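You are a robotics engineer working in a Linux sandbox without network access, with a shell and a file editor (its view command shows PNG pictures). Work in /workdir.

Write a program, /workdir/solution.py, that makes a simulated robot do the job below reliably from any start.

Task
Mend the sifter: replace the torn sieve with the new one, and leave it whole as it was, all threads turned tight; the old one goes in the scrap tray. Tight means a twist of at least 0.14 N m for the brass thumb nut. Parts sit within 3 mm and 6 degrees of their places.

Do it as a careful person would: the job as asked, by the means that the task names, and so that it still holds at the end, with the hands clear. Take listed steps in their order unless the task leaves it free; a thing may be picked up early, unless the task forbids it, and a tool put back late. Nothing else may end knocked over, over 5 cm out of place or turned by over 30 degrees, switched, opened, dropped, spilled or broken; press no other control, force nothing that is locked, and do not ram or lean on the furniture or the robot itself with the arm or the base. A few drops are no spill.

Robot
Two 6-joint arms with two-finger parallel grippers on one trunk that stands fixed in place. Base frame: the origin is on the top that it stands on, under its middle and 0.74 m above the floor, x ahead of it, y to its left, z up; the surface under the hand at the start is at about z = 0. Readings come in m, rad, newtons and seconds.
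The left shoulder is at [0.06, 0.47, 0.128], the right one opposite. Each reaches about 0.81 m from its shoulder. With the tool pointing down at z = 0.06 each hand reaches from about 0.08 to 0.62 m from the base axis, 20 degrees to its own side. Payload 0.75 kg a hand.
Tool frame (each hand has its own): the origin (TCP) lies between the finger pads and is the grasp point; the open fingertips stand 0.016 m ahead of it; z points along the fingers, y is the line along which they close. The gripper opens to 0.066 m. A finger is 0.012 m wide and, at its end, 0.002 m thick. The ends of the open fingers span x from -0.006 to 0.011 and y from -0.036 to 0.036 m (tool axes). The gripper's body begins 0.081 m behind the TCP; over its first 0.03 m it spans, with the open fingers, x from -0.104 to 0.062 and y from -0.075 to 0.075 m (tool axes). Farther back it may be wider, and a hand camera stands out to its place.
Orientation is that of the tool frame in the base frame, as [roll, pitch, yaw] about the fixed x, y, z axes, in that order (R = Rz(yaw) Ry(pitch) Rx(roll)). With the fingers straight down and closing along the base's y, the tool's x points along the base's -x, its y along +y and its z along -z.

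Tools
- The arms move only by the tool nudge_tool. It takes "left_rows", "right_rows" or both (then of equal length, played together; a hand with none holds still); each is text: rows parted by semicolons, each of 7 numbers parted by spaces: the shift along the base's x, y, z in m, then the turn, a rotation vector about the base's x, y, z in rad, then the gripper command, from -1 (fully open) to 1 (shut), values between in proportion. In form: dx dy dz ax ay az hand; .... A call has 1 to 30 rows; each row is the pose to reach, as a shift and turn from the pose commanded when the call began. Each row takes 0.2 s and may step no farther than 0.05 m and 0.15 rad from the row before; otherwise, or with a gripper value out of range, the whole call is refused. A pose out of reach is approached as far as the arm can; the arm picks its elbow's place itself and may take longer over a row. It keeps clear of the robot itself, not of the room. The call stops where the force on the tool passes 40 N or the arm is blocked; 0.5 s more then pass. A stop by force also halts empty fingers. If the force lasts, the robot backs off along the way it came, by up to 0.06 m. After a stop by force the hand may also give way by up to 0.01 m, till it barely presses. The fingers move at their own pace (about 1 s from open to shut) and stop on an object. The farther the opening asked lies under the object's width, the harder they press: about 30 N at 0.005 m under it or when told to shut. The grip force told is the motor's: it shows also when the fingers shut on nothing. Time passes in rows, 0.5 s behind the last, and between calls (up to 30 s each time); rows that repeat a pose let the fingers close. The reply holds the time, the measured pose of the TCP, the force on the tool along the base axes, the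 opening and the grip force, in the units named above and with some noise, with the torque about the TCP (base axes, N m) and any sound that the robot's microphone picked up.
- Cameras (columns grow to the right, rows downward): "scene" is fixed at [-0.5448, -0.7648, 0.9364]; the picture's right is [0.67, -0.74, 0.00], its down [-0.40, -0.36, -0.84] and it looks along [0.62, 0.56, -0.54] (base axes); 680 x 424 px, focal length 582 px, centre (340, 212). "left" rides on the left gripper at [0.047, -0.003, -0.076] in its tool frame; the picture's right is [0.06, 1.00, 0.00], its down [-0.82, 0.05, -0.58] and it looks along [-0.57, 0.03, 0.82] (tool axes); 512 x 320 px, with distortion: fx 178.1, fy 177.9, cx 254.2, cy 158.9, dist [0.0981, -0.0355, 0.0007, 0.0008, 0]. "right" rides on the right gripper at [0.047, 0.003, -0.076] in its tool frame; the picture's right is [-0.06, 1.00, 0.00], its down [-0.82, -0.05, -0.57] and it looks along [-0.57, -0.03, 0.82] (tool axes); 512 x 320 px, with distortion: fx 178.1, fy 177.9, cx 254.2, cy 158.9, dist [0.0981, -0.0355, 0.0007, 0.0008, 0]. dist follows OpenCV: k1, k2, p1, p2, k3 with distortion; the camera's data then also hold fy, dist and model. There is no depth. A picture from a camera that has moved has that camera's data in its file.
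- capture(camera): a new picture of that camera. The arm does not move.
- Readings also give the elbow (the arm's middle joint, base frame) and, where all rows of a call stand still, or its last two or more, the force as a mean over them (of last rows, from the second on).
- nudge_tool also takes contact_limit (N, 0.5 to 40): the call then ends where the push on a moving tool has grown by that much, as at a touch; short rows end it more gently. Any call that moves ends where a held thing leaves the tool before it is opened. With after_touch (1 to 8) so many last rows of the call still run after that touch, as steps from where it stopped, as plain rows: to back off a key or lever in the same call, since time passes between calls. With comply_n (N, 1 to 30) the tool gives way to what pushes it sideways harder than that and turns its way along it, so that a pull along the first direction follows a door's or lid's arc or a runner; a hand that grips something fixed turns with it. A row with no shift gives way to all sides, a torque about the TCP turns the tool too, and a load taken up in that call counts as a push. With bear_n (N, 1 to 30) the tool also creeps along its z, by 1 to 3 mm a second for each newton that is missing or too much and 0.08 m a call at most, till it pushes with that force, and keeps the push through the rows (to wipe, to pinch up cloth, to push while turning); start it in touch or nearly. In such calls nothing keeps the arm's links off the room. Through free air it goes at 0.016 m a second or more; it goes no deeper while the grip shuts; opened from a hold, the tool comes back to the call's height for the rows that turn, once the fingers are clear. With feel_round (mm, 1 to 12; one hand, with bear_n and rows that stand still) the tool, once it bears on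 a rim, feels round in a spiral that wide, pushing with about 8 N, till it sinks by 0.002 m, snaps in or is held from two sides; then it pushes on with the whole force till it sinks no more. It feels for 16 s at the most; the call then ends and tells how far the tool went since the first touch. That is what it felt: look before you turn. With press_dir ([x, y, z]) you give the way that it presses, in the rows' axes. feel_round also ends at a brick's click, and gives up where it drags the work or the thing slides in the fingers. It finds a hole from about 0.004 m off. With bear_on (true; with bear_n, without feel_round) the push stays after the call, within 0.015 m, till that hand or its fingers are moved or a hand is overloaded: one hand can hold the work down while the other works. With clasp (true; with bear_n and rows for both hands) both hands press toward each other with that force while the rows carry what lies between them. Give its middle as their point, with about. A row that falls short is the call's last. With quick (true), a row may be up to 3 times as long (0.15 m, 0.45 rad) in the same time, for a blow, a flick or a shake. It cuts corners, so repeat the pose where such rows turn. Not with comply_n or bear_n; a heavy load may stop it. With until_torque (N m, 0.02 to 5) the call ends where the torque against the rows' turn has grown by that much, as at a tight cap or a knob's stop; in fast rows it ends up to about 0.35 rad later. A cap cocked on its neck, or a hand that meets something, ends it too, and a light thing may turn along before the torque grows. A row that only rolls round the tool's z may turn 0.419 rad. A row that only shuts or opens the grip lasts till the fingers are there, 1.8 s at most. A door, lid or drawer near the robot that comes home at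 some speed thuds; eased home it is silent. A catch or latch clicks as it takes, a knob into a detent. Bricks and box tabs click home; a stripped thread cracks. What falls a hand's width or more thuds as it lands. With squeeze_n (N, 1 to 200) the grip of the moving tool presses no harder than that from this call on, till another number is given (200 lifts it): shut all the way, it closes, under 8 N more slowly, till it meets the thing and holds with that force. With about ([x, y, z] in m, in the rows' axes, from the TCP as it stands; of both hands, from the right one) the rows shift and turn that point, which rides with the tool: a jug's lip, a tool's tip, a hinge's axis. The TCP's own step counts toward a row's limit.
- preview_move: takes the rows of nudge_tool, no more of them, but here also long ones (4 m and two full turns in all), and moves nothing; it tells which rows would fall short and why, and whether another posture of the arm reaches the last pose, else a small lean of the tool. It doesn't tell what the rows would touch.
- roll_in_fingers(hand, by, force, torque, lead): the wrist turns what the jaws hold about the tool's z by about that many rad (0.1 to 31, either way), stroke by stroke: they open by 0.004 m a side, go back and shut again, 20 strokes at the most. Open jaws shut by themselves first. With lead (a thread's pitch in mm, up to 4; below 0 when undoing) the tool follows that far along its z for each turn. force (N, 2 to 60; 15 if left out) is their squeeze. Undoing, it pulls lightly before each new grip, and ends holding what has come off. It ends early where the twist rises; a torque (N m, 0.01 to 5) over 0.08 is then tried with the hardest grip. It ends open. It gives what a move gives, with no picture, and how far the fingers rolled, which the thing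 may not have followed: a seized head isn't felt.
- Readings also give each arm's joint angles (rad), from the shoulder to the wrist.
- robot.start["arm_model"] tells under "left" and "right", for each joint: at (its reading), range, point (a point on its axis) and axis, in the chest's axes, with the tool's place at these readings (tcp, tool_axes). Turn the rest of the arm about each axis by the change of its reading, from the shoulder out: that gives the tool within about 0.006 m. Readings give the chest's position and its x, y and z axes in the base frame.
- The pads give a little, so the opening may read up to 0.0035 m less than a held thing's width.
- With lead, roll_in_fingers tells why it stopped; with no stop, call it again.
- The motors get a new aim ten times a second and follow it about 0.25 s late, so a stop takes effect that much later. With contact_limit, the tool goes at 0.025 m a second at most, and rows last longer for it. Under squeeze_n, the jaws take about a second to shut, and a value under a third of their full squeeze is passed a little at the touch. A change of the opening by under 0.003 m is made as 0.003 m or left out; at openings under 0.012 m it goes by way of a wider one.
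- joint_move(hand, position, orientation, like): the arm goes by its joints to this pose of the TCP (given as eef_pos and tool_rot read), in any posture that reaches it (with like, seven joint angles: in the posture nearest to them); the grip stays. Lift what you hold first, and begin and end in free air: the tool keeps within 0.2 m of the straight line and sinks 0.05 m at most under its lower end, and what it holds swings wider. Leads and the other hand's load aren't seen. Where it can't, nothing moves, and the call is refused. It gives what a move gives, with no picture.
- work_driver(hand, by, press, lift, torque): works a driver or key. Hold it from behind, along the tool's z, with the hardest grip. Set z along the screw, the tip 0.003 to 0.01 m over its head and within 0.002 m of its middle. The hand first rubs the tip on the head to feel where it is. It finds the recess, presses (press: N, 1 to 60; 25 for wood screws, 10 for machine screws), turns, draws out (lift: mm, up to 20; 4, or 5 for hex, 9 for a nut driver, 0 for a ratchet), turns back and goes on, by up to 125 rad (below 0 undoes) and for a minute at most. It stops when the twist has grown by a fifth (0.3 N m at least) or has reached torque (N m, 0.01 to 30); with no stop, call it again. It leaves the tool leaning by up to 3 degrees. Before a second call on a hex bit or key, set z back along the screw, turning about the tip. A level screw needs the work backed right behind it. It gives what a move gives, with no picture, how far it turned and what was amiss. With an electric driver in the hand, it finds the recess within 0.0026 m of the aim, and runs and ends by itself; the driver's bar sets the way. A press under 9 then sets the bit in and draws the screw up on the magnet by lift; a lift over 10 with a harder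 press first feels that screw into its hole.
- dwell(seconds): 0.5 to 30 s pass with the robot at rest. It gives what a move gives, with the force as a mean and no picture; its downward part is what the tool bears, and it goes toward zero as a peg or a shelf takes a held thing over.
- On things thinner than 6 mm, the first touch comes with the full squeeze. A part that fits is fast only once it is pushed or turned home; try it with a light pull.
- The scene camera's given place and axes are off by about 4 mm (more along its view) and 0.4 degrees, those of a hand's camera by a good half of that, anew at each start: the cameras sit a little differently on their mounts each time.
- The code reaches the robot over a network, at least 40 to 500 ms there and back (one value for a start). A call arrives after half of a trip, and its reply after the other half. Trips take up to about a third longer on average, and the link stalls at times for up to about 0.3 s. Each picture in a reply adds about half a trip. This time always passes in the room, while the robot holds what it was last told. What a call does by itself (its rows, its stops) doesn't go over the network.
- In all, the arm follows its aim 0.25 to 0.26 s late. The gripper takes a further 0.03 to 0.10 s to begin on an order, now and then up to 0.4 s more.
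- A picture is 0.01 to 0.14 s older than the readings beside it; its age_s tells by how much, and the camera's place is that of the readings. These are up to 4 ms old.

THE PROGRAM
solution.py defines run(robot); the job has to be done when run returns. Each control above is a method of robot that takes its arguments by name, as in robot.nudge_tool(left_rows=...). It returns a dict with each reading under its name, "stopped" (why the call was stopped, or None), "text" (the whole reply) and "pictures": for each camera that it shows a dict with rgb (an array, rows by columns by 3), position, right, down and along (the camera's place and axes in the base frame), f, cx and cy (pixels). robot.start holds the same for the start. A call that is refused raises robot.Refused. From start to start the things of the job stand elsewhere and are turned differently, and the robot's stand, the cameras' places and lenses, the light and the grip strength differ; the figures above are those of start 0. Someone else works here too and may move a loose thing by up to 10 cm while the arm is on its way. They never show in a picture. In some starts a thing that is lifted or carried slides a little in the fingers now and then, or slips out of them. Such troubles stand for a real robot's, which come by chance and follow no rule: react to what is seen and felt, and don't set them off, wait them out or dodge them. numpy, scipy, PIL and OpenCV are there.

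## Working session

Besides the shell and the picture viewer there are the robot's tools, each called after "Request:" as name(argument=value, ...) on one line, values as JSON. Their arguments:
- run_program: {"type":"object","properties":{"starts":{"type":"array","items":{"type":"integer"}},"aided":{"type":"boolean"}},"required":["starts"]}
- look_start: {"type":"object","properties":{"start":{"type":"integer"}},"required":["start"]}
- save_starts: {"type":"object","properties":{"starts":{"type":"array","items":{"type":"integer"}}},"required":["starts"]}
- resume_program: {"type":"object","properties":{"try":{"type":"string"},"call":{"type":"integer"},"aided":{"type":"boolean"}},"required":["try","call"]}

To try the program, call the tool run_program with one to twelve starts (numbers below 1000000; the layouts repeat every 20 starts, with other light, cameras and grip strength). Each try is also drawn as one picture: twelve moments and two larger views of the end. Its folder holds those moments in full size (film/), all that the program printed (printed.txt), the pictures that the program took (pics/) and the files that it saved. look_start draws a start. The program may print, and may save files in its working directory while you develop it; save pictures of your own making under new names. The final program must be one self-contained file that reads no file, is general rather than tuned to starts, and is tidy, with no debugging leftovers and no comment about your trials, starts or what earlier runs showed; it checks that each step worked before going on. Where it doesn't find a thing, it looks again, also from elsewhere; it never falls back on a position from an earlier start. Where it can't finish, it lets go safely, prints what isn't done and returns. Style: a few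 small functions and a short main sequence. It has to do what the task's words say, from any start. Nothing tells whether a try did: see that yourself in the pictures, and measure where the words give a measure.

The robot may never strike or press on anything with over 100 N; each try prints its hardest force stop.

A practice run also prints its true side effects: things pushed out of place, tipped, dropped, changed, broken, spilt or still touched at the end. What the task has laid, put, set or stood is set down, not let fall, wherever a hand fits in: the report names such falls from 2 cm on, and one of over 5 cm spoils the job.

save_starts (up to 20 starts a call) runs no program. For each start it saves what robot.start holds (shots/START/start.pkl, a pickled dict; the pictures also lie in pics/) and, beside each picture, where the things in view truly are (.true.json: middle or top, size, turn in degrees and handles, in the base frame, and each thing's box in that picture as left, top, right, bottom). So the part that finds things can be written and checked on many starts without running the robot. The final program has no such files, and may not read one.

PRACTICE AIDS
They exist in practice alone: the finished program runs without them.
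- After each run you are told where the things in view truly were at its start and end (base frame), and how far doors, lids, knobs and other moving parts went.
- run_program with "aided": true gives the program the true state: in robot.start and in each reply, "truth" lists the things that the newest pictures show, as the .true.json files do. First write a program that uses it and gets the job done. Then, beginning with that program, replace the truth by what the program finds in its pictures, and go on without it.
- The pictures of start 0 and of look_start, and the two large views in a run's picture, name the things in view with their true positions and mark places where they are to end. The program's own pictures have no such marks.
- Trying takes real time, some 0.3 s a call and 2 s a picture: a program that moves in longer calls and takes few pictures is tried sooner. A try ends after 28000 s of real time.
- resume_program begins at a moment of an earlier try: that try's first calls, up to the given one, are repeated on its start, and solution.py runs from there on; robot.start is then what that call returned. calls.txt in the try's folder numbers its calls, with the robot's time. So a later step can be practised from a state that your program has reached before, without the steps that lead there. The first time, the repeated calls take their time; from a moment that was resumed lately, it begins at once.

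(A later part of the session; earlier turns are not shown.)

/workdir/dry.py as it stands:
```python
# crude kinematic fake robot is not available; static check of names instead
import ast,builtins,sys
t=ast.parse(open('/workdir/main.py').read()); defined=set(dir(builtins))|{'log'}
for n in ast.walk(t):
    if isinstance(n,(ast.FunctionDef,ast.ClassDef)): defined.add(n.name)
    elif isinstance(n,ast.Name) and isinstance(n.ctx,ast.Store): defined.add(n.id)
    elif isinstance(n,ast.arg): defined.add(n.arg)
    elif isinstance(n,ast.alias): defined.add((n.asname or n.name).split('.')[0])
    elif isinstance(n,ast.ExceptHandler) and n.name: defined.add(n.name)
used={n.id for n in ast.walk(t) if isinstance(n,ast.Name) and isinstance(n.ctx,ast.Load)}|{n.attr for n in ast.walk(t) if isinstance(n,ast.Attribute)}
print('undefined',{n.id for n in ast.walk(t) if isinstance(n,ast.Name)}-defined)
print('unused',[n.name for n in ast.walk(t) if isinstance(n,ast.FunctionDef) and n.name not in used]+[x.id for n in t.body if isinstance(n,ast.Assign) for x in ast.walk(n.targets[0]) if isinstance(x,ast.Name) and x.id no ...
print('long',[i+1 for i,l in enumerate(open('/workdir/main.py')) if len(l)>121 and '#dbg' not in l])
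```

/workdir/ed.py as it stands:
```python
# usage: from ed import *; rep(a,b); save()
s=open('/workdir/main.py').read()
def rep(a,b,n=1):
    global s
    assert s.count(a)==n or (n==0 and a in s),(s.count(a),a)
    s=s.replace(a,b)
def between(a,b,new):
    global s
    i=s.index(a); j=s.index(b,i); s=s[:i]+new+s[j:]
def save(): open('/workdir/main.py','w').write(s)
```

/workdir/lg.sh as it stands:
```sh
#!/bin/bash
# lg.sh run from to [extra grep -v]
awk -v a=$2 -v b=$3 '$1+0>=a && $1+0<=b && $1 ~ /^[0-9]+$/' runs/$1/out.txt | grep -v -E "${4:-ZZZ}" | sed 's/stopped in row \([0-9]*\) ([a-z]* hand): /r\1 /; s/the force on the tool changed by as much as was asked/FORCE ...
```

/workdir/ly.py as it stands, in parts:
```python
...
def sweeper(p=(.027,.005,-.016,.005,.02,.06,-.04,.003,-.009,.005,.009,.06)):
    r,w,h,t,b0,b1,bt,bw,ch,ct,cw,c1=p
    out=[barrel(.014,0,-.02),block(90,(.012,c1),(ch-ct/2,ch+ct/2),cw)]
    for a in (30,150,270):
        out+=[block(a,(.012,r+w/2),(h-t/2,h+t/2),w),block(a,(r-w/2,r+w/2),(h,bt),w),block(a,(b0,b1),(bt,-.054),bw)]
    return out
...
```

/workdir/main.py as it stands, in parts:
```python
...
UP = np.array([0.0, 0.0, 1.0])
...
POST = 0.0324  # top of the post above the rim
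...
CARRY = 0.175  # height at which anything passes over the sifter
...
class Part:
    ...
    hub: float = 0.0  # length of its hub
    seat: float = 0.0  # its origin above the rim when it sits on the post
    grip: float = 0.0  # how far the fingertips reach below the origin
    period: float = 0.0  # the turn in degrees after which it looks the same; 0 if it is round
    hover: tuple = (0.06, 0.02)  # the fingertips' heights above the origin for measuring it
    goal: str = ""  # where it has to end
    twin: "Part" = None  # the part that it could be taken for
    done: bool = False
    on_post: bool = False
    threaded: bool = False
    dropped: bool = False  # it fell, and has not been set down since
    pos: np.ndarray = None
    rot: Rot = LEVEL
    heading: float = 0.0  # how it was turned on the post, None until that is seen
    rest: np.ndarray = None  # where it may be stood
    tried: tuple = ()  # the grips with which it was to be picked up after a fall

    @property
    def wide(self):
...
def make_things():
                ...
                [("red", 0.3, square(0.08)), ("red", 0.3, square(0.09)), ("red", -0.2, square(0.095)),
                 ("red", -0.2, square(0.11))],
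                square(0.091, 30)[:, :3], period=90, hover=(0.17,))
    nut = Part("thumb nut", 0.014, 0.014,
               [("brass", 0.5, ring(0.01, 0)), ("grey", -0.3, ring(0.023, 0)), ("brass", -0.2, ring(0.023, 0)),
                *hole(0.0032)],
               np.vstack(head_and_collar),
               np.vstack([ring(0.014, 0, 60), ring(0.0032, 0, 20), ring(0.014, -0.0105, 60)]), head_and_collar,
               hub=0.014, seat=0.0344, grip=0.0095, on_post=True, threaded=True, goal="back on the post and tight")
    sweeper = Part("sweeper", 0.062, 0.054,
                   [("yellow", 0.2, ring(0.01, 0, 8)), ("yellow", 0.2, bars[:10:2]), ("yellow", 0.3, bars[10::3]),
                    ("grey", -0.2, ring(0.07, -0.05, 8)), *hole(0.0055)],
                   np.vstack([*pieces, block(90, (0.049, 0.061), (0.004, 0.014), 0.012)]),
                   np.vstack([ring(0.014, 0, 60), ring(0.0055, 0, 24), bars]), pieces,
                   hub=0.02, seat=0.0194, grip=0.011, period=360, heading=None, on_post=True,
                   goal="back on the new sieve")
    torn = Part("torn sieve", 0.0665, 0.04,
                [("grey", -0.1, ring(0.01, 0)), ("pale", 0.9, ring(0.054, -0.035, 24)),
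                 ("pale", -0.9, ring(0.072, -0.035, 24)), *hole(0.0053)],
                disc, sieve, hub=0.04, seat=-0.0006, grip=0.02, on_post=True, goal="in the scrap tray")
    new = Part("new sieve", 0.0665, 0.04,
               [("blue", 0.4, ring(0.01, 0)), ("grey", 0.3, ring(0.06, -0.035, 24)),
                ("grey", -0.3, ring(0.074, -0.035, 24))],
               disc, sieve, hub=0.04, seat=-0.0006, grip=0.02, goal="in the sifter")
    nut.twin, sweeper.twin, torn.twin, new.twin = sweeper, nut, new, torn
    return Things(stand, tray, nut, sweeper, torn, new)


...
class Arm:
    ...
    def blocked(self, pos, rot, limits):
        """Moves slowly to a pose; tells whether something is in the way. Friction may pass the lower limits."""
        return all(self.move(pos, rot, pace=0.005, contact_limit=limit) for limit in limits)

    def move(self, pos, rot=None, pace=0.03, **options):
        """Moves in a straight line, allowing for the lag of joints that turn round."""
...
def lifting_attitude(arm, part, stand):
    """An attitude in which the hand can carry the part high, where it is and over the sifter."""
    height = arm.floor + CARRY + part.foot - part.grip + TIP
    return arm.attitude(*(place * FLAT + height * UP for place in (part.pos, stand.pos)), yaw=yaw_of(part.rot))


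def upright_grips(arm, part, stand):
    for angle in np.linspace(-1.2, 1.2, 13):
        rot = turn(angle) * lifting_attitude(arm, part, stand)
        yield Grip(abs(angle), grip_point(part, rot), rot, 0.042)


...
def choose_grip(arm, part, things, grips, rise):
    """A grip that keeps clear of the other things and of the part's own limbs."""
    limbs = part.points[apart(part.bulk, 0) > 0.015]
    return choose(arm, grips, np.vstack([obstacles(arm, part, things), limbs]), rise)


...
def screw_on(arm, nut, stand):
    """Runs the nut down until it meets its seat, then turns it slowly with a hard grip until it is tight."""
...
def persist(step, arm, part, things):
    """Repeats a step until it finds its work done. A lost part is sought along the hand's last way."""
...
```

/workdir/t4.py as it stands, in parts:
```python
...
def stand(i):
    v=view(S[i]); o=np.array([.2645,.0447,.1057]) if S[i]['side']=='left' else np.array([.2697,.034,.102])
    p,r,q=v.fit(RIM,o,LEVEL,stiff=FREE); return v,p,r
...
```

```bash
cd /workdir && sed -n 420,850p main.py
```

```text
        for i, angle in enumerate(joints - at):
            axes[i], points[i] = rot.apply(unit(axes[i])), rot.apply(points[i]) + shift
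            joint = Rot.from_rotvec(axes[i] * angle)
            rot, shift = joint * rot, joint.apply(shift - points[i]) + points[i]
        pos = rot.apply(self.model["tcp"]) + shift
        return pos, rot, np.vstack([np.cross(axes, pos - points).T, axes.T])

    def jacobian_after(self, step):
        joints = self.joints.copy()
        pos, rot, jac = self.forward(joints)
        goal, goal_rot = pos + step[:3], Rot.from_rotvec(step[3:]) * rot
        for _ in range(12):
            rest = np.r_[goal - pos, (goal_rot * rot.inv()).as_rotvec()]
            joints += np.clip(np.linalg.solve(jac.T @ jac + 1e-4 * np.eye(6), jac.T @ rest), -0.3, 0.3)
            pos, rot, jac = self.forward(joints)
        return jac

    def attitude(self, *places, yaw=0.0):
        """Fingers down and camera to the outside, leaning just enough to reach all these places."""
        for lean in np.arange(0, 0.75, 0.05):
            wrist = 0.2 * np.array([0, self.sign * np.sin(lean), np.cos(lean)])
            if all(np.linalg.norm(place + wrist - self.shoulder) < 0.58 for place in places):
                break
        return leaning(yaw - self.sign * np.pi / 2, lean)

    def written(self, rows):
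        return {f"{self.side}_rows": ";".join(" ".join(f"{v:.5f}" for v in [*row, self.hand]) for row in rows)}

    def send(self, rows, **options):
        """Plays rows; gives the reason if they were stopped."""
        sag = self.aim - self.read.apply(UP)
        reply = self.robot.nudge_tool(**self.written(rows), **options)
        self.note(reply)
        self.aim = Rot.from_rotvec(rows[-1][3:]).apply(self.aim)
        if reply["stopped"]: log("    stopped:", reply["stopped"], self.pos * 1e3, reply[self.side + "_wrist_force"])  #dbg
        stopped = reply["stopped"] or ""
        if "now the measured one" in stopped or angle_between(self.aim, self.read.apply(UP)) > 0.06:
            self.aim, self.slack = unit(self.read.apply(UP) + sag.clip(-0.02, 0.02)), np.zeros(6)
        if self.load and self.width < self.clamped - 0.007:
            raise Slipped
        return stopped

    def gap(self, pos, rot):
        return np.r_[pos - self.pos, (self.tilt.inv() * rot * self.read.inv()).as_rotvec()]

    def reaches(self, rot, *places):
        reply = self.robot.preview_move(**self.written([self.gap(pos, rot) for pos in places]))
        return "fall short" not in reply["text"]

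    def blocked(self, pos, rot, limits):
        """Moves slowly to a pose; tells whether something is in the way. Friction may pass the lower limits."""
        return all(self.move(pos, rot, pace=0.005, contact_limit=limit) for limit in limits)

    def move(self, pos, rot=None, pace=0.03, **options):
        """Moves in a straight line, allowing for the lag of joints that turn round."""
        gap = self.gap(pos, self.rot if rot is None else rot)
        jac = self.jacobian_after(gap)
        change = np.linalg.lstsq(jac, gap, rcond=None)[0]
        moving = np.abs(change) > [0.002, 0.003, 0.004, 0.004, 0.004, 0.006]
        take = moving * (0.8 * PLAY * np.sign(change) - self.slack)
        self.slack += take
        n = int(np.clip(np.ceil(max(np.linalg.norm(gap[:3]) / pace, np.linalg.norm(gap[3:]) / 0.11)), 1, 29))
        return self.send([gap * min(k / n, 1) + jac @ take for k in range(1, n + 2)], **options)

    def trim(self, goal, within, point=np.zeros(3)):
        """Brings a point of the tool over a place with the wrist alone, which has the least lag."""
        for _ in range(5):
            off = (goal - self.pos - self.rot.apply(point))[:2]
            if np.linalg.norm(off) < within:
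                break
            wrist = self.forward(self.joints)[2][:, 3:5]
            change = np.linalg.solve((wrist[:3] + np.cross(wrist[3:].T, self.rot.apply(point)).T)[:2], off)
            take = (np.abs(change) > 0.001) * (0.002 * np.sign(change) - self.slack[3:5])
            self.slack[3:5] += take
            self.send([wrist @ np.clip(0.8 * change + take, -0.03, 0.03)] * 2)
        log("    trimmed", (goal - self.pos - self.rot.apply(point)) * 1e3)  #dbg

    def settle(self, pos, rot, within):
        """Closes in on a pose, unless the hand comes to rest on something."""
        for _ in range(4):
            for _ in range(4):
                gap = self.gap(pos, rot)
                if self.resting:
                    return
                if np.linalg.norm(gap[:2]) < 0.0015 and abs(gap[2]) < 0.0015 and np.linalg.norm(gap[3:]) < 0.012:
                    break
                self.move(pos, rot)
            self.trim(pos, within)
            if abs(pos[2] - self.pos[2]) < 0.003:
                return

    def travel(self, pos, rot, height=0.2, **options):
        """Goes to a pose, crossing over no lower than `height`."""
        if apart(pos, self.pos) > 0.04 or (rot * self.rot.inv()).magnitude() > 0.8:
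            above = self.pos * FLAT + height * UP
            if self.pos[2] < height - 0.01:
                self.move(above, self.rot if self.load else self.attitude(above))
            if pos[2] < height - 0.01:
                self.move(pos * FLAT + height * UP, rot)
        self.move(pos, rot, **options)

    def go_home(self):
        self.travel(np.array([0.2, 0.3 * self.sign, 0.3]), DOWN, 0.22)

    def wound(self):
        """How far the wrist is rolled from its middle, about the fingers' direction."""
        return self.joints[5] * np.sign(self.forward(self.joints)[2][3:, 5] @ self.aim)

    def roll(self, angle, pace=0.41, **options):
        n = int(np.ceil(abs(angle) / pace)) or 1
        return self.send([np.r_[0, 0, 0, self.aim * angle * k / n] for k in range(1, n + 1)], **options)

    def wind(self, to):
        """Rolls the open hand to a wrist angle. A wobble shows how far `aim` was off, and corrects it."""
        aim, before, angle = self.aim, self.read.apply(UP), to - self.wound()
        self.roll(angle)
        wobble = self.read.apply(UP) - before
        log("  wobble", wobble * 1e3, "%.1f" % angle)  #dbg
        if abs(angle) > 1.5 and np.linalg.norm(wobble) > 0.017:
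            self.aim = unit(aim + (wobble - np.cross(aim, wobble) / np.tan(angle / 2)) / 2)

    def open(self, width):
        self.load, self.hand = None, 1 - 2 * width / 0.066
        self.send([np.zeros(6)] * 2)

    def let_go(self, rise):
        self.open(0.05)
        self.move(self.pos + rise * UP, pace=0.012)

    def shut(self, force, least=0.02, most=0.032):
        """Shuts the fingers, by default on something as wide as a nut or hub."""
        self.hand = 1.0
        self.send([np.zeros(6)] * 2, squeeze_n=force)
        self.clamped = self.width
        if not least <= self.width < most:
            raise Slipped

    def take(self, part, *widths):
        self.shut(20, *widths)
        self.load, self.hold = part, (self.rot.inv().apply(part.pos - self.pos), self.rot.inv() * part.rot)

    def load_pose(self):
        return self.pos + self.rot.apply(self.hold[0]), self.rot * self.hold[1]

    def snap(self):
        picture = self.robot.capture(camera=self.side)["pictures"][self.side]
        axes = self.tilt * Rot.from_matrix(np.array([picture["right"], picture["down"], picture["along"]]).T)
        return View(picture, self.pos + self.rot.apply(self.camera), axes.as_matrix())

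    def look(self):
        """A view with the fingers masked."""
        view = self.snap()
        for side in (1, -1):
            back, a, b, heel = view.project(self.pos + self.rot.apply(finger(self.width, side)))
            back, heel, far = a + 2.6 * (back - a), b + 6 * (heel - b), [900 * side, 0]
            view.hide(np.array([back + far, back, a, b, heel, heel + far]))
        return view

    def calibrate(self):
        """Finds where the camera sits on the hand from the outline of the fingertips; tells whether it did."""
        view, outline = self.snap(), []
        for side in (1, -1):
            corners = finger(self.width, side)[::side]
            outline += [line(a, b, n, STEP)[2:-1] for a, b, n in zip(corners, corners[1:], (24, 12, 24))]
        shifts = self.rot.apply(0.004 * np.mgrid[-2:3, -2:3, 0:1].reshape(3, -1).T)
        _, share, pos, _ = view.best_fit(np.vstack(outline), [(self.pos + shift, self.rot) for shift in shifts], FIXED)
        if share > 0.6:
            self.camera = self.camera - self.rot.inv().apply(pos - self.pos)
        log("camera", self.side, self.camera * 1e3, "%.2f" % share)  #dbg
        return share > 0.6

    def carrying(self, pos, rot):
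        """The tool pose that puts the held part at this pose."""
        tool = rot * self.hold[1].inv()
        return pos - tool.apply(self.hold[0]), tool

    def look_at_load(self):
        """Measures how the part lies in the fingers; gives the view with the part masked."""
        view, part = self.look(), self.load
        pos, rot = self.load_pose()
        fit = view.fit(part.outline, pos, rot, LOOSE, (4, 3, 2))
        if fit.share < 0.7:
            pivot = self.pos + self.rot.apply([0.003, 0, 0.01])
            turns = [Rot.from_rotvec(self.rot.apply([0, angle, 0])) for angle in (0, -0.15, 0.15, -0.35, 0.35)]
            guesses = [(pivot + t.apply(pos - pivot) - sunk * UP, t * rot)
                       for t in turns for sunk in (0, 0.004, 0.008, -0.004)]
            fit = view.best_fit(part.outline, guesses, LOOSE)
        if fit.share > 0.45:
            pos, rot = fit.pos, fit.rot
            self.hold = self.rot.inv().apply(pos - self.pos), self.rot.inv() * rot
        log("  held", part.name, "q %.2f" % fit.share, self.hold[0] * 1e3, rot.as_rotvec(degrees=True), "w %.4f" % self.width)  #dbg
        part.pos = pos
        view.hide_body(pos + rot.apply(part.outline[part.outline[:, 6] != BAR, :3]))
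        return view


# ---------------------------------------------------------------- finding things

def rotations(part, step):
    return [turn(a) for a in np.radians(np.arange(-part.period / 2, part.period / 2, step))] or [LEVEL]


def look_for(arm, part):
    """A view in which the thing's twin is masked."""
    view = arm.look()
    if part.twin and part.twin.pos is not None:
        view.hide_body(part.twin.points)
    return view


def glimpse(arm, part, things, around, half):
    """Looks for a thing standing on the table within `half` of a place; gives the view if it is there."""
    view, stand = look_for(arm, part), things.stand
    if part is not stand:
        view.hide_body(stand.pos + np.vstack([barrel(0.082, -RIM_HEIGHT), barrel(0.075, 0), barrel(0.06, 0.035)]))
    floors = (0, -0.008, 0.008) if arm.tilt is LEVEL else (arm.floor,)
    score, pos, rot = max((view.search(part.paint, around * FLAT + (floor + part.foot) * UP, half, rotations(part, 5))
                           for floor in floors), key=lambda found: found[0])
    log("  glimpse", part.name, "s %.2f" % score, pos * 1e3, "%.0f" % np.degrees(yaw_of(rot)))  #dbg
    if score > 0.45:
        part.pos, part.rot = pos, rot
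        return view


def measure(view, part, stiff, *hints):
    """Refines the pose of a thing from near; tells whether its outline is there."""
    places = [*view.along_ray(part.pos, (0, -0.007, 0.007)), *hints]
    fit = view.best_fit(part.outline, [(place, part.rot) for place in places], stiff)
    again = view.best_fit(part.outline, [(fit.pos + step, part.rot) for step in ring(0.004, 0, 4)[:, :3]], stiff)
    _, share, pos, rot = max(fit, again, key=lambda fit: fit.merit)
    log("  measure", part.name, "q %.2f" % share, pos * 1e3, rot.as_rotvec(degrees=True))  #dbg
    found = share > 0.55 and abs(pos[2] - part.pos[2]) < 0.018
    if found:
        part.pos, part.rot = pos, rot
    return found


def measure_leaning(view, sieve):
    """Measures a sieve that lies tilted on something; tells whether its outline is there."""
    hub = view.search([sieve.paint[0], *hole(0.0053)], sieve.pos, 0.03, [LEVEL])[1]
    tilts = np.vstack([ring(angle, 0, int(36 * angle) + 2)[:, :3] for angle in (0.13, 0.26, 0.39, 0.52)])
    guesses = [(pos, Rot.from_rotvec(tilt)) for pos in view.along_ray(hub, (0.008, 0.02, 0.032)) for tilt in tilts]
    _, share, pos, rot = view.best_fit(sieve.outline, guesses, FREE)
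    log("  leaning", sieve.name, "q %.2f" % share, pos * 1e3, rot.as_rotvec(degrees=True))  #dbg
    if share > 0.65:
        sieve.pos, sieve.rot = pos, rot
    return share > 0.65


def shows_collar(view, nut):
    """Whether the nut's upper face has the dark ring of its collar."""
    ways = turn(np.arctan2(*(view.place - nut.pos)[1::-1]) + np.linspace(-0.9, 0.9, 9)[:, None]).apply([1.0, 0, 0])
    spots = nut.pos + np.arange(0.003, 0.0111, 0.0005)[:, None, None] * ways
    light = view.sample(view.tone["light"], view.project(spots)).mean(1)
    beside = np.minimum(np.maximum.accumulate(light), np.maximum.accumulate(light[::-1])[::-1])
    log("  collar %.3f" % (beside - light).max())  #dbg
    return (beside - light).max() > 0.06


def upside_down(arm, nut):
    """Looks at the nut under the hand from above and from a slant."""
    for out in (0, 0.03, 0.03):
        arm.move(arm.pos + arm.rot.apply([out, 0, 0]))
        view = arm.look()
        if measure(view, nut, FIRM) and shows_collar(view, nut):
            return True
    return False


def level(arm, stand):
    """Takes the sifter's measured axis as the true vertical."""
    fix = swing(stand.rot.apply(UP), UP)
    arm.tilt = fix * arm.tilt
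    stand.pos, stand.rot = arm.pos + fix.apply(stand.pos - arm.pos), LEVEL
    arm.floor = stand.pos[2] - RIM_HEIGHT
    log("  level", arm.side, stand.pos * 1e3, arm.tilt.as_rotvec(degrees=True))  #dbg


def close_in(arm, part, things, heights):
    """Lowers the open hand over a thing, measuring it at each height; tells whether it stayed in sight."""
    for height in heights:
        over = part.pos * FLAT + (arm.floor + part.foot + part.radius * part.slant + TIP + height) * UP
        arm.travel(over, arm.attitude(over, yaw=yaw_of(part.rot)), contact_limit=20)
        before, stiff = part.pos, FREE if part is things.stand else FIRM
        view = glimpse(arm, part, things, before, 0.04)
        if not view:
            return False
        if part is not things.tray and not measure(view, part, stiff, before):
            if not (part in (things.torn, things.new) and measure_leaning(view, part)):
                return False
        if part is things.stand:
            level(arm, part)
    return True


def vantages(arm, part):
    """Hand poses to look from, each with the square to search: near the last known place first, then all over."""
    if part.pos is not None:
        for out, height in ((0.4 * part.radius, 0.23), (0.11, 0.26), (-0.07, 0.26)):
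            pos = part.pos * FLAT + [0, out * arm.sign, height]
            yield pos, arm.attitude(pos), part.pos, 0.14
    for x, y in ((0.24, 0.13), (0.1, 0.22), (0.3, 0.3), (0.18, 0.06)):
        yield np.array([x, y * arm.sign, 0.29]), DOWN, np.array([0.22, 0.12 * arm.sign, 0]), 0.26


def find(arm, part, things):
    """Finds a thing that stands on the table, and ends with the hand over it."""
    known, attitude = part.pos, part.rot
    near = known is not None and apart(known, arm.pos) < 0.03 and arm.pos[2] < part.foot + part.hover[0] + TIP
    if near and close_in(arm, part, things, part.hover[-1:]):
        return
    part.pos = known
    for pos, rot, around, half in 2 * list(vantages(arm, part)):
        arm.travel(pos, rot)
        if glimpse(arm, part, things, around, half) and close_in(arm, part, things, part.hover):
            return
    part.pos, part.rot = known, attitude
    raise Stuck(f"the {part.name} was not found")


def look_fallen(arm, part, things):
    """A view for finding a fallen part, and by how much it was shifted to agree with the sifter if it shows that."""
    view, stand = look_for(arm, part), things.stand
    _, share, pos, _ = view.fit(stand.outline, stand.pos, LEVEL, FIXED)
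    shift = (stand.pos - pos) * (share > 0.6 and apart(stand.pos, arm.pos) < 0.13)
    view.place = view.place + shift
    view.hide_body(stand.pos + barrel(0.005, 0, POST))
    if part is things.nut:
        view.hide_body(stand.pos + barrel(0.014, 0, -0.03))
    return view, shift


def seek_fallen(arm, part, things, around, half, height):
    """Looks from four sides for a part in any attitude within `half` of a place; tells whether it is there."""
    views, around = [], around * FLAT + arm.floor * UP
    for x, out in ((1, 0.3), (0, 1.1), (-1, 0.3), (0, -0.3)):
        pos = around + np.array([x, out * arm.sign, 0]) * (0.035 + half / 4) + height * UP
        arm.travel(pos, arm.attitude(pos), height)
        views.append(look_fallen(arm, part, things)[0])
    front = things.stand.pos[0] + 0.1  # the leaflet stands beyond
    high = np.minimum(around + [half, half, 0.16], [front, 1, 1])
    _, share, pos, rot = search_body(views, part, around - half * FLAT, high)
    log("  fallen", part.name, "q %.2f" % share, pos * 1e3, "axis", rot.apply(UP))  #dbg
    if share < 0.4 or pos[0] > front or pos[2] < arm.floor - 0.015:
        return False
    part.pos, part.rot = pos, rot
    if part is things.nut:  # if it lies on a face, its outline tells that better than its silhouette
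        flat = replace(part, pos=part.points.mean(0) + part.hub / 2 * UP, rot=LEVEL)
        if sum(measure(view, flat, FIRM) for view in views) > 1:
            part.pos, part.rot = flat.pos, LEVEL
    return True


def seen_on_post(view, part, stand):
    """Whether a part sits on the post; if so, notes its pose."""
    seat = stand.pos + part.seat * UP
    rot = view.search(part.paint, seat, 0, rotations(part, 3))[2]
    guesses = [(seat + rise * UP, rot) for rise in (0, 0.003, 0.006, 0.012, 0.02)]
    _, share, pos, rot = view.best_fit(part.outline, guesses, FIRM)
    colour = view.search(part.paint[:1], pos - 0.6 * part.hub * UP, 0, [rot])[0]
    log("  on post?", part.name, "q %.2f s %.2f" % (share, colour), (pos - seat) * 1e3, "%.1f" % np.degrees(yaw_of(rot)))  #dbg
    part.on_post = share > 0.55 and colour > 0 and apart(pos, seat) < 0.003 and pos[2] > seat[2] - 0.006
    if part.on_post:
        part.pos, part.rot = stand.pos * FLAT + pos[2] * UP, rot
    return part.on_post


# ---------------------------------------------------------------- handling

def grip_point(part, rot, spot=None):
    """Where the TCP is when a hand turned like this holds the part at a spot, by default its hub."""
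    spot = -part.grip / 2 * UP if spot is None else spot
    pos = part.pos + part.rot.apply(spot) - rot.apply([0.003, 0, TIP - part.grip / 2])
    tips = pos + rot.apply(np.vstack([finger(0.035, 1), finger(0.035, -1)]))
    return pos + max(part.points[:, 2].min() + 0.002 - tips[:, 2].min(), 0) * UP


def obstacles(arm, part, things):
    table = np.mgrid[-0.1:0.5:0.007, -0.45:0.45:0.007, 0:1].reshape(3, -1).T + arm.floor * UP
    return np.vstack([table, *(thing.points for thing in things if thing is not part and thing.pos is not None)])


def choose(arm, grips, points, rise):
    """A grip that is cheap, clear of the points and in reach."""
    def rank(grip):
        return grip.cost + np.interp(clearance(points, grip), [-0.01, 0, 0.008], [10, 2, 0])

    for grip in sorted(grips, key=rank)[:400]:
        if arm.reaches(grip.rot, grip.pos + rise * UP, grip.pos):
            log("  chose %.2f" % grip.cost, "clear %.1f" % (1e3 * clearance(points, grip)), grip.pos * 1e3, "z", grip.rot.apply(UP), "x", grip.rot.apply([1, 0, 0]), grip.opening)  #dbg
            return grip
    raise Stuck("a part lies out of reach")


def lifting_attitude(arm, part, stand):
    """An attitude in which the hand can carry the part high, where it is and over the sifter."""
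    height = arm.floor + CARRY + part.foot - part.grip + TIP
    return arm.attitude(*(place * FLAT + height * UP for place in (part.pos, stand.pos)), yaw=yaw_of(part.rot))


def upright_grips(arm, part, stand):
    for angle in np.linspace(-1.2, 1.2, 13):
        rot = turn(angle) * lifting_attitude(arm, part, stand)
        yield Grip(abs(angle), grip_point(part, rot), rot, 0.042)


def has_room(arm, part, things):
    """Whether the hand can get at a standing part from above."""
    points = obstacles(arm, part, things)
    return any(clearance(points, grip) > 0.001 and arm.reaches(grip.rot, grip.pos + 0.03 * UP, grip.pos)
               for grip in upright_grips(arm, part, things.stand))


def choose_grip(arm, part, things, grips, rise):
    """A grip that keeps clear of the other things and of the part's own limbs."""
    limbs = part.points[apart(part.bulk, 0) > 0.015]
    return choose(arm, grips, np.vstack([obstacles(arm, part, things), limbs]), rise)


def pick(arm, part, things):
    """Takes a part by its hub from above and lifts it high enough to pass over the sifter."""
    stand, raised = things.stand, arm.floor + CARRY + part.foot
    rot = lifting_attitude(arm, part, stand)
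    if not part.on_post:
        part.rest = part.pos - (arm.floor + part.foot) * UP
        if part.wide:
            rot = swing(UP, part.rot.apply(UP)) * rot
        else:
            rot = choose_grip(arm, part, things, upright_grips(arm, part, stand), 0.03).rot
    pos = grip_point(part, rot)
    lift = pos - part.pos[2] * UP
```

```bash
cd /workdir && sed -n 850,1257p main.py
```

```text
    lift = pos - part.pos[2] * UP
    log("pick", part.name, arm.side, pos * 1e3)  #dbg
    arm.move(pos + part.rot.apply((part.grip + 0.008) * UP), rot)
    arm.move(pos + 0.001 * UP, rot, pace=0.008)
    arm.settle(pos, rot, 0.001)
    arm.take(part)
    arm.look_at_load()
    off_post = lift + (stand.pos[2] + POST + part.hub + 0.004) * UP
    if part.on_post and arm.blocked(off_post, rot, (14, 18, 22)):
        raise Slipped
    part.threaded = False
    arm.move(lift + raised * UP, rot, pace=0.015)
    part.on_post = part.dropped = False
    arm.look_at_load()


def holds(part):
    """(cost, spot, rot, opening) of the ways to hold a part: across its hub, by a blade, or by a nut's faces."""
    for slant in np.arange(-2.7, 2.8, 0.1):
        cost = 0.3 * abs(slant) + 2 * max(abs(slant) - 1, 0)  # what is held along its axis is easiest to stand up
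        for yaw in np.arange(0, 2 * np.pi, 0.2):
            yield cost, None, leaning(yaw, slant), 0.04
            yield cost + 0.8, None, leaning(yaw, slant), 0.035
        for way in np.radians(BLADES if part.period else []):
            for yaw in (way, way + np.pi):
                yield cost + 0.5, turn(way).apply([0.045, 0, -0.047]), leaning(yaw, slant), 0.028
    for yaw in [] if part.period else np.arange(0, 2 * np.pi, 0.1):
        for side in (-np.pi / 2, np.pi / 2):
            yield 2, None, Rot.from_euler("xz", [side, yaw]), 0.026


def slanting_grips(arm, part):
    """Grips on a fallen part that come from above. Those like one already tried cost more."""
    for cost, spot, rot, opening in holds(part):
        rot = part.rot * rot
        lean = angle_between(-UP, rot.apply(UP))
        if lean < 1:
            pos, roundabout = grip_point(part, rot, spot), (rot * arm.attitude().inv()).magnitude()
            tries = sum(apart(pos, old.pos) < 0.015 and (rot * old.rot.inv()).magnitude() < 0.5 for old in part.tried)
            yield Grip(cost + 0.5 * lean + 0.3 * roundabout + tries, pos, rot, opening)


def sight_fallen(arm, part, things):
    """Measures from near how far a fallen part lies off the place where it was found."""
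    view, shift = look_fallen(arm, part, things)
    across_view = np.c_[swing(UP, part.pos - view.place).apply(np.eye(3)[:2]), np.zeros((2, 3))]
    _, share, pos, _ = fit_body([view], part, part.pos, part.rot, 0.005, 100, across_view)
    log("  near q %.2f" % share, (pos - part.pos) * 1e3, "axis", part.rot.apply(UP), "shift", shift * 1e3)  #dbg
    if share < 0 or np.linalg.norm(pos - part.pos) > 0.025:
        raise Slipped
    return pos - shift - part.pos


def pick_fallen(arm, part, things):
    """Takes a fallen part and lifts it clear."""
    rise = arm.floor + CARRY - part.points[:, 2].min()
    _, pos, rot, opening = grip = choose_grip(arm, part, things, slanting_grips(arm, part), rise)
    part.tried += (grip,)
    arm.travel(pos - rot.apply(0.08 * UP), rot, 0.225)
    arm.open(0.042)
    arm.move(pos - rot.apply(0.035 * UP), rot, pace=0.012, contact_limit=20)
    off = sight_fallen(arm, part, things)
    part.pos, pos = part.pos + off, pos + off
    arm.open(opening)
    arm.settle(pos - rot.apply(0.03 * UP), rot, 0.0015)
    arm.blocked(pos, rot, (10, 14))
    if np.linalg.norm(pos - arm.pos) > 0.008:
        raise Slipped
    arm.trim(pos, 0.0015)
    arm.take(part, -0.001, opening - 0.002)
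    arm.move(pos + rise * UP, rot, pace=0.01)
    log("  lifted q %.2f" % fit_body([arm.look()], part, *arm.load_pose(), 0.003, 30).share, "w %.4f" % arm.width)  #dbg
    if arm.width < 0.009 and fit_body([arm.look()], part, *arm.load_pose(), 0.003, 30).share < 0.2:
        raise Slipped


def stand_up(arm, part, things):
    """Takes a part that is held aslant to its resting place, and leans the hand until it will stand there."""
    arm.move(part.rest * FLAT + arm.pos[2] * UP)
    (origin, held), grips = arm.hold, []
    righting = swing((DOWN * held).apply(UP), UP)
    slant = righting.magnitude()
    for yaw in np.arange(0, 2 * np.pi, 0.25):
        for lean in np.unique(np.minimum(slant, np.arange(0.55, 1.2, 0.1))):
            rot = turn(yaw) * Rot.from_rotvec(lean * unit(righting.as_rotvec())) * DOWN
            lowest = (rot * held).apply(part.bulk)[:, 2].min()
            pos = part.rest * FLAT + (arm.floor - lowest) * UP - rot.apply(origin)
            turned = abs(yaw_of(rot * held)) if part.period else (rot * arm.rot.inv()).magnitude()
            grips.append(Grip(3 * (slant - lean) + 0.2 * turned, pos, rot, 0.05))
    _, pos, rot, _ = choose(arm, grips, obstacles(arm, part, things), 0.1)
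    arm.move(pos + 0.1 * UP, rot)
    arm.move(pos + 0.02 * UP, rot, pace=0.015)
    arm.blocked(pos - 0.003 * UP, rot, (8, 10))
    part.pos, part.rot = pos + rot.apply(origin), rot * held
    arm.open(arm.clamped + 0.022)
    arm.move(arm.pos - rot.apply(0.04 * UP) + 0.01 * UP, pace=0.012)
    arm.move(arm.pos + 0.06 * UP)
    arm.open(0.05)


def lower(arm, part, pos):
    """Lowers the held part gently, the mouth of its bore kept over `pos`; tells whether it got down there."""
    for limit in (8, 13):
        arm.trim(pos, 0.0005, arm.hold[0] - arm.hold[1].apply(part.hub * UP))
        drop = (arm.load_pose()[0] - pos)[2]
        arm.move(arm.pos - (drop + 0.002) * UP, pace=0.005, contact_limit=limit)
        arm.look_at_load()
        log("  lowered", limit, (part.pos - pos) * 1e3, arm.reply[arm.side + "_wrist_force"])  #dbg
        if part.pos[2] - pos[2] < 0.003:
            return True
    return False


def set_down(arm, part):
    """Stands the held part at its resting place."""
    pos = part.rest + (arm.floor + part.foot) * UP
    arm.travel(*arm.carrying(pos + 0.05 * UP, LEVEL), arm.pos[2])
    arm.look_at_load()
    arm.move(*arm.carrying(pos + 0.015 * UP, LEVEL), pace=0.012)
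    lower(arm, part, pos)
    part.rot = LEVEL
    arm.let_go(part.grip + 0.01)


def choose_rests(arm, things):
    """Gives nut and sweeper the two places on this arm's side of the table that leave the most room."""
    spots = np.array([[x, y * arm.sign, 0] for x in np.arange(0.06, 0.36, 0.01) for y in np.arange(0.13, 0.245, 0.01)])
    taken = [(np.zeros(3), 0.085), (arm.shoulder, 0.12), (things.stand.pos, 0.105)]  # with room for the hand
    taken += [(thing.pos, thing.radius) for thing in things if thing.pos is not None]
    room = np.min([apart(spots, pos) - radius - things.sweeper.radius for pos, radius in taken], 0)
    between = apart(spots[:, None], spots) - things.sweeper.radius - 2 * things.nut.radius
    both = np.minimum(np.minimum.outer(room, room + 0.015), between).clip(max=0.014)
    liking = np.add.outer(-spots[:, 0], 4 * np.abs(spots[:, 1]) - spots[:, 0])  # both near, the nut outermost
    best = np.unravel_index(np.argmax(both + 0.02 * liking), both.shape)
    things.sweeper.rest, things.nut.rest = spots[list(best)]
    log("rests", things.sweeper.rest * 1e3, things.nut.rest * 1e3, "%.3f" % both[best])  #dbg


def sight_post(arm, part, stand):
    """Holds a part over the sifter, a sieve to one side as it hides the rim; tells whether the sifter is there."""
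    over = stand.pos * FLAT + [-0.08 * part.wide, 0, arm.floor + CARRY + part.foot]
    arm.move(*arm.carrying(over, turn(part.heading)))
    known = stand.pos
    still_there = measure(arm.look_at_load(), stand, FIXED) and apart(stand.pos, known) < 0.008
    stand.pos = known
    return still_there


def slide_on(arm, part, stand, height):
    """Lowers the held part in stages over the post, to `height` above the rim; tells whether it went on."""
    top = POST + part.hub
    arm.move(*arm.carrying(stand.pos * FLAT + part.pos[2] * UP, turn(part.heading)))
    arm.settle(*arm.carrying(stand.pos + (top + 0.022) * UP, turn(part.heading)), 0.003)
    for stage in sorted({top + 0.006, max(top - 0.006, height), height}, reverse=True):
        view = arm.look_at_load()
        if not part.wide:
            measure(view, stand, FIXED)
        if not lower(arm, part, stand.pos + stage * UP):
            arm.send([np.zeros(6)] * 2, bear_n=6, feel_round=3, press_dir=[0, 0, -1])
            log("  felt", arm.reply["text"][-100:].replace("\n", " "))  #dbg
            arm.look_at_load()
            if part.pos[2] - stand.pos[2] - stage > 0.003 and not lower(arm, part, stand.pos + stage * UP):
                return False
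    return True


def mount(arm, part, things):
    """Puts the held part on the post; what will not go on is stood back, and the sifter measured afresh."""
    stand, height = things.stand, part.seat + THREAD * (part is things.nut)
    for _ in range(2):
        if not sight_post(arm, part, stand):
            break
        if slide_on(arm, part, stand, height):
            part.on_post = True
            return arm.let_go(part.grip + 0.01)
        arm.move(arm.pos + (arm.floor + CARRY + part.foot - part.pos[2]) * UP, pace=0.008)
    set_down(arm, part)
    find(arm, stand, things)


# ---------------------------------------------------------------- the thread

def reach_nut(arm, nut):
    arm.open(0.042)
    arm.settle(nut.pos + (TIP + 0.008) * UP, arm.attitude(), 0.002)
    arm.move(nut.pos + (TIP - nut.grip + 0.001) * UP, arm.attitude(), pace=0.008)


def straddle_nut(arm, nut, stand, wound):
    """Winds the wrist to `wound` and centres the fingers on the nut; gives the nut's height above its seat."""
    arm.wind(wound)
    view = arm.look()
    if not (measure(view, stand, FIXED) and seen_on_post(view, nut, stand)):
        raise Slipped
    arm.settle(nut.pos + (TIP - nut.grip) * UP, swing(arm.rot.apply(UP), -UP) * arm.rot, 0.001)
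    return nut.pos[2] - stand.pos[2] - nut.seat


def grip_nut(arm, force, rise):
    """Grips the nut. Near the end of its thread the hand bears on it, so as not to lift it off unawares."""
    arm.shut(force)
    if rise > THREAD - 0.0015:
        arm.move(arm.pos - 0.003 * UP)


def leave_nut(arm):
    arm.wind(0)
    arm.let_go(0.025)


def unscrew(arm, nut, stand):
    """Turns the nut back until it has risen to the end of its thread, and two strokes more."""
    reach_nut(arm, nut)
    near_end = 0
    for stroke in range(18):
        rise = straddle_nut(arm, nut, stand, SWING)
        grip_nut(arm, 30 if rise < SEATED else 18, rise)
        arm.roll(-2 * SWING, until_torque=1 if rise < SEATED else 0.2)
        log("  undo", stroke, "rise %.1f" % (rise * 1e3), "w %.4f" % arm.width, arm.reply[arm.side + "_wrist_torque"], arm.reply[arm.side + "_wrist_force"])  #dbg
        arm.open(0.042)
        near_end += rise > THREAD - 0.001
        if near_end == 3:
            return leave_nut(arm)
    raise Stuck("the thumb nut does not come loose")


def screw_on(arm, nut, stand):
    """Runs the nut down until it meets its seat, then turns it slowly with a hard grip until it is tight."""
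    reach_nut(arm, nut)
    met = False
    for stroke in range(20):
        rise = straddle_nut(arm, nut, stand, -SWING)
        low = rise < SEATED
        grip_nut(arm, 30 if met and low else 16, rise)
        if met and low:
            met, tight = False, "torque" in arm.roll(0.7, pace=0.06, until_torque=1.5 * TIGHT)
        else:
            met, tight = "torque" in arm.roll(2 * SWING, pace=0.2 if low else 0.41, until_torque=0.1), False
        log("  screw", stroke, met, tight, "wound %.2f" % arm.wound(), "w %.4f" % arm.width, arm.reply[arm.side + "_wrist_torque"], arm.reply[arm.side + "_wrist_force"])  #dbg
        arm.open(0.042)
        if tight:
            return leave_nut(arm)
    raise Stuck("the thumb nut does not run down")


# ---------------------------------------------------------------- the job

def seek(arm, part, things):
    """Seeks a part that has fallen on its way between sifter and resting place."""
    sifter = things.stand.pos
    places = [sifter, (sifter + part.rest) / 2, part.rest, sifter + [-0.04, 0.2 * arm.sign, 0]]
    for around in sorted(places, key=lambda place: apart(place, part.pos)):
        if part is things.nut and (around is sifter or not things.sweeper.on_post):
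            persist(take_off, arm, things.sweeper, things)
        if seek_fallen(arm, part, things, around, 0.13, 0.225):
            points = np.vstack([part.points, obstacles(arm, part, things)])
            height = max(points[apart(points, part.pos) < 0.13, 2].max() + 0.04, 0.12) - arm.floor
            if seek_fallen(arm, part, things, part.points.mean(0), 0.02, height):
                return
    raise Stuck(f"the {part.name} was not found")


def find_upright(arm, part, things):
    """Finds nut or sweeper on the table. If it has fallen over or is hemmed in, stands it at its resting place."""
    for _ in range(7):
        try:
            find(arm, part, things)
            if part is things.nut and part.dropped and upside_down(arm, part):
                part.pos, part.rot = part.pos - 0.0105 * UP, DOWN
            elif apart(part.pos, part.rest) < 0.02 or has_room(arm, part, things):
                return
        except Stuck:
            seek(arm, part, things)
        part.dropped = True
        pick_fallen(arm, part, things)
        stand_up(arm, part, things)
    raise Stuck(f"the {part.name} could not be stood up")


def locate(arm, part, things):
    """Finds a part on the post, if it may be there, or else on the table."""
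    stand = things.stand
    if part.on_post or apart(part.pos, stand.pos) < stand.radius:
        for _ in range(2):
            find(arm, stand, things)
            if seen_on_post(arm.look(), part, stand):
                return
        part.pos = stand.pos
    (find if part.wide else find_upright)(arm, part, things)


def note_heading(arm, sweeper, stand):
    """Notes which way the crank points, so that it can be put back as it was."""
    view, seat = arm.look(), stand.pos + sweeper.seat * UP
    rot = view.search(sweeper.paint, seat, 0, rotations(sweeper, 1))[2]
    sweeper.heading = yaw_of(view.fit(sweeper.outline, seat, rot, FIRM).rot)
    sweeper.pos, sweeper.rot = seat, turn(sweeper.heading)
    log("heading %.1f" % np.degrees(sweeper.heading))  #dbg


# Each of the next three steps looks where its part is, and either finds its work done or has one go at it.

def take_off(arm, part, things):
    locate(arm, part, things)
    if not part.on_post:
        return True
    if things.sweeper.heading is None:
        note_heading(arm, things.sweeper, things.stand)
    if part.threaded:
        unscrew(arm, part, things.stand)
        locate(arm, part, things)
    pick(arm, part, things)
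    set_down(arm, part)


def scrap(arm, part, things):
    find(arm, things.tray, things)
    locate(arm, part, things)
    if apart(part.pos, things.tray.pos) < 0.02 and not part.dropped:
        return True
    pick(arm, part, things)
    part.rest = things.tray.pos * FLAT + 0.004 * UP
    set_down(arm, part)


def put_on(arm, part, things):
    stand = things.stand
    locate(arm, part, things)
    if part is things.nut and not things.sweeper.done:
        return persist(put_on, arm, things.sweeper, things)
    if part.on_post and not part.dropped:
        if part is things.nut:
            screw_on(arm, part, stand)
            return True
        askew = abs(yaw_of(part.rot * turn(-part.heading)))
        if abs(part.pos[2] - stand.pos[2] - part.seat) < 0.003 and askew < np.radians(3):
            return True
    pick(arm, part, things)
    mount(arm, part, things)


def persist(step, arm, part, things):
    """Repeats a step until it finds its work done. A lost part is sought along the hand's last way."""
    log("STEP", step.__name__, part.name)  #dbg
    part.done = False
    for _ in range(12):
        try:
            if step(arm, part, things):
                part.done = step is not take_off
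                return
        except Slipped:
            log("SLIPPED", part.name, arm.pos * 1e3)  #dbg
            part.pos, part.dropped = (part.pos + arm.pos) / 2, part.dropped or arm.load is part
            arm.let_go(0.03)
    raise Stuck(f"the {part.name} could not be brought to its place")


def get_ready(arm):
    arm.go_home()
    for step in ([-0.06, 0, -0.06], [0, -0.08 * arm.sign, 0], [0.06, 0, 0]):
        if arm.calibrate():
            return arm.open(0.05)
        arm.move(arm.pos + step, DOWN)
    raise Stuck(f"the {arm.side} camera does not show the fingers")


def mend(left, right, things):
    stand, tray, nut, sweeper, torn, new = things
    get_ready(right)
    get_ready(left)
    find(left, stand, things)
    find(left, new, things)
    near, working = left if stand.pos[1] > 0.005 else right, left
    for step, arm, part in ((take_off, near, nut), (take_off, near, sweeper), (scrap, right, torn),
                            (put_on, left, new), (put_on, near, sweeper), (put_on, near, nut)):
        if arm is not working:
            working.go_home()
            working = arm
            find(arm, stand, things)
        if nut.rest is None:
            if arm is right:
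                find(arm, tray, things)
            choose_rests(arm, things)
        persist(step, arm, part, things)


def withdraw(arm):
    """Stands down what the hand still holds, and takes the hand clear."""
    if arm.load:
        with suppress(Slipped):
            arm.move(arm.pos * FLAT + 0.22 * UP, pace=0.01)
            set_down(arm, arm.load)
    arm.open(0.05)
    arm.go_home()


def run(robot):
    arms, things = (Arm(robot, "left"), Arm(robot, "right")), make_things()
    try:
        mend(*arms, things)
    except (Stuck, robot.Refused) as reason:
        print("Stopped:", reason)
    for arm in arms:
        with suppress(robot.Refused):
            withdraw(arm)
    for part in things:
        if part.goal and not part.done:
            print(f"Not done: the {part.name} is not {part.goal}")
```

```bash
cd /workdir && python3 - <<'E'
from ed import *
rep("""    on_post: bool = False
    threaded: bool = False
""","""    on_post: bool = False
""")
rep("on_post=True, threaded=True, goal=","on_post=True, goal=")
rep("""    off_post = lift + (stand.pos[2] + POST + part.hub + 0.004) * UP
    if part.on_post and arm.blocked(off_post, rot, (14, 18, 22)):
        raise Slipped
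    part.threaded = False
    arm.move(lift + raised * UP, rot, pace=0.015)
""","""    if part.on_post and arm.blocked(lifted, rot, (14, 18, 22)):
        raise Slipped
    arm.move(lifted, rot, pace=0.015)
""")
rep("""    lift = pos - part.pos[2] * UP
""","""    lifted = pos + (arm.floor + CARRY + part.foot - part.pos[2]) * UP
""")
rep("""    stand, raised = things.stand, arm.floor + CARRY + part.foot
    rot = lifting_attitude(arm, part, stand)
""","""    rot = lifting_attitude(arm, part, things.stand)
""")
rep("rot = choose_grip(arm, part, things, upright_grips(arm, part, stand), 0.03).rot","rot = choose_grip(arm, part, things, upright_grips(arm, part, things.stand), 0.03).rot")
rep("    if part.threaded:\n","    if part is things.nut:\n")
rep("""    if part is things.nut and not things.sweeper.done:
        return persist(put_on, arm, things.sweeper, things)
    if part.on_post and not part.dropped:
        if part is things.nut:
            screw_on(arm, part, stand)
            return True
        askew""","""    if part is things.nut and not things.sweeper.done:
        return persist(put_on, arm, things.sweeper, things)
    if part is things.nut and part.on_post:
        screw_on(arm, part, stand)
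        return True
    if part.on_post and not part.dropped:
        askew""")
save()
E
python3 dry.py; cat ev2.sh; ./ev2.sh 029_start59 nut | tail -70
```

```text
undefined set()
unused ['run', '__init__', '__init__']
long []
#!/bin/bash
# ev2.sh RUN WORD: compact events with the truth of one thing
./lg.sh $1 0 9999 | awk '/DROP|SLIPPED|fallen|chose|near q|SOUND|Traceback|Error|collar|leaning/{print; if(/SLIPPED/||/chose/||/collar/)w=1; next} / T /{if(w&&NF>4){print; w=0}}' | sed -E "s/ T .*($2 \[[^]]*\] [^ ]* [0-9]*).*/ T \1/; s/thumb nut/nut/; s/ x \[[^]]*\]//" | awk '{k=$3$4$5$6$7$8$9; if($3=="T"&&k==p)next; if($3=="T")p=k; print}' | cut -c1-110
139 247 SOUND heard: thud
139 247 DROP nut 0.288
140 249 SLIPPED nut [60.5 -239.1 209.6]
144 255 T nut [117, -171, 7] 27.0 0
151 268 collar 0.000
153 270 collar 0.000
155 272 collar 0.000
299 500 chose 0.00 clear 3.8 [80.61 -137.46 61.89] z [-0. 0.05 -1. ] 0.042
340 557 collar 0.000
342 559 collar 0.000
344 560 collar 0.000
346 560 chose 0.00 clear 3.7 [124.4 -179.52 23.02] z [-0. -0. -1.] 0.042
355 573 T nut [122, -170, 7] 27.0 0
356 576 DROP nut 0.083
357 578 SLIPPED nut [124.7 -180.3 143.4]
361 583 T nut [83, -160, 7] 116.0 180
368 595 collar 0.000
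370 596 collar 0.607
371 596 chose 3.83 clear 2.5 [87.25 -180.52 22.38] z [0.23 0.78 -0.59] 0.04
377 609 near q 0.63 [17.25 -0.52 12.75] axis [0. 0. -1.] shift [0. 0. 0.]
388 626 SLIPPED nut [103.4 -180.5 206.3]
398 646 collar 0.027
400 647 collar 0.559
401 647 chose 3.91 clear 1.6 [83.47 -177.91 21.65] z [0.63 0.51 -0.59] 0.04
407 661 near q 0.65 [10.85 -8.96 8.77] axis [0. 0. -1.] shift [0. 0. -0.]
416 676 SLIPPED nut [95.6 -189.6 202.5]
420 683 T nut [88, -160, 7] 122.0 180
426 696 collar 0.000
428 697 collar 0.563
429 697 chose 4.11 clear 2.8 [87.31 -171.66 22.24] z [0.79 -0.16 -0.59] 0.04
435 712 near q 0.63 [0.34 -6.18 4.59] axis [0. 0. -1.] shift [0. 0. 0.]
443 726 SLIPPED nut [88. -178.3 199.7]
447 735 T nut [99, -167, 7] 124.0 180
453 747 collar 0.029
455 749 collar 0.599
456 749 chose 3.91 clear 2.6 [98.61 -183.57 22.08] z [0.63 0.51 -0.59] 0.04
462 763 near q 0.65 [11.64 -9.97 8.49] axis [0. 0. -1.] shift [0. 0. 0.]
472 779 SLIPPED nut [110. -195.2 201.2]
482 799 collar 0.021
484 801 collar 0.565
486 801 chose 4.06 clear 2.7 [100.3 -179.42 22.18] z [0.81 0. -0.59] 0.04
492 816 near q 0.53 [1.93 -6.5 5.7 ] axis [0. 0. -1.] shift [0. 0. 0.]
498 828 T nut [112, -168, 7] 134.0 180
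499 828 SLIPPED nut [103.4 -188.4 201.6]
509 849 collar 0.083
512 849 chose 4.32 clear 2.5 [118.13 -183.55 23.31] z [-0.29 0.52 -0.8 ] 0.04
518 862 near q 0.80 [3.23 9.92 9.71] axis [0. 0. -1.] shift [0. 0. 0.]
530 880 chose 5.81 clear 8.3 [112.95 -167.68 26.09] z [0.38 -0.47 -0.8 ] 0.05
541 900 T nut [114, -163, 13] -135.0 90
616 1067 fallen nut q 0.00 [230.8 -98.71 146.82] axis [-0.6 -0.14 -0.78]
624 1082 fallen nut q 0.26 [120.63 -174.52 27.61] axis [0.73 -0.58 -0.36]
632 1097 fallen nut q 0.27 [121.09 -167.49 18.13] axis [0.6 -0.52 -0.6 ]
671 1157 fallen nut q 0.02 [143.9 -128.67 134.54] axis [0.72 0.51 0.47]
```

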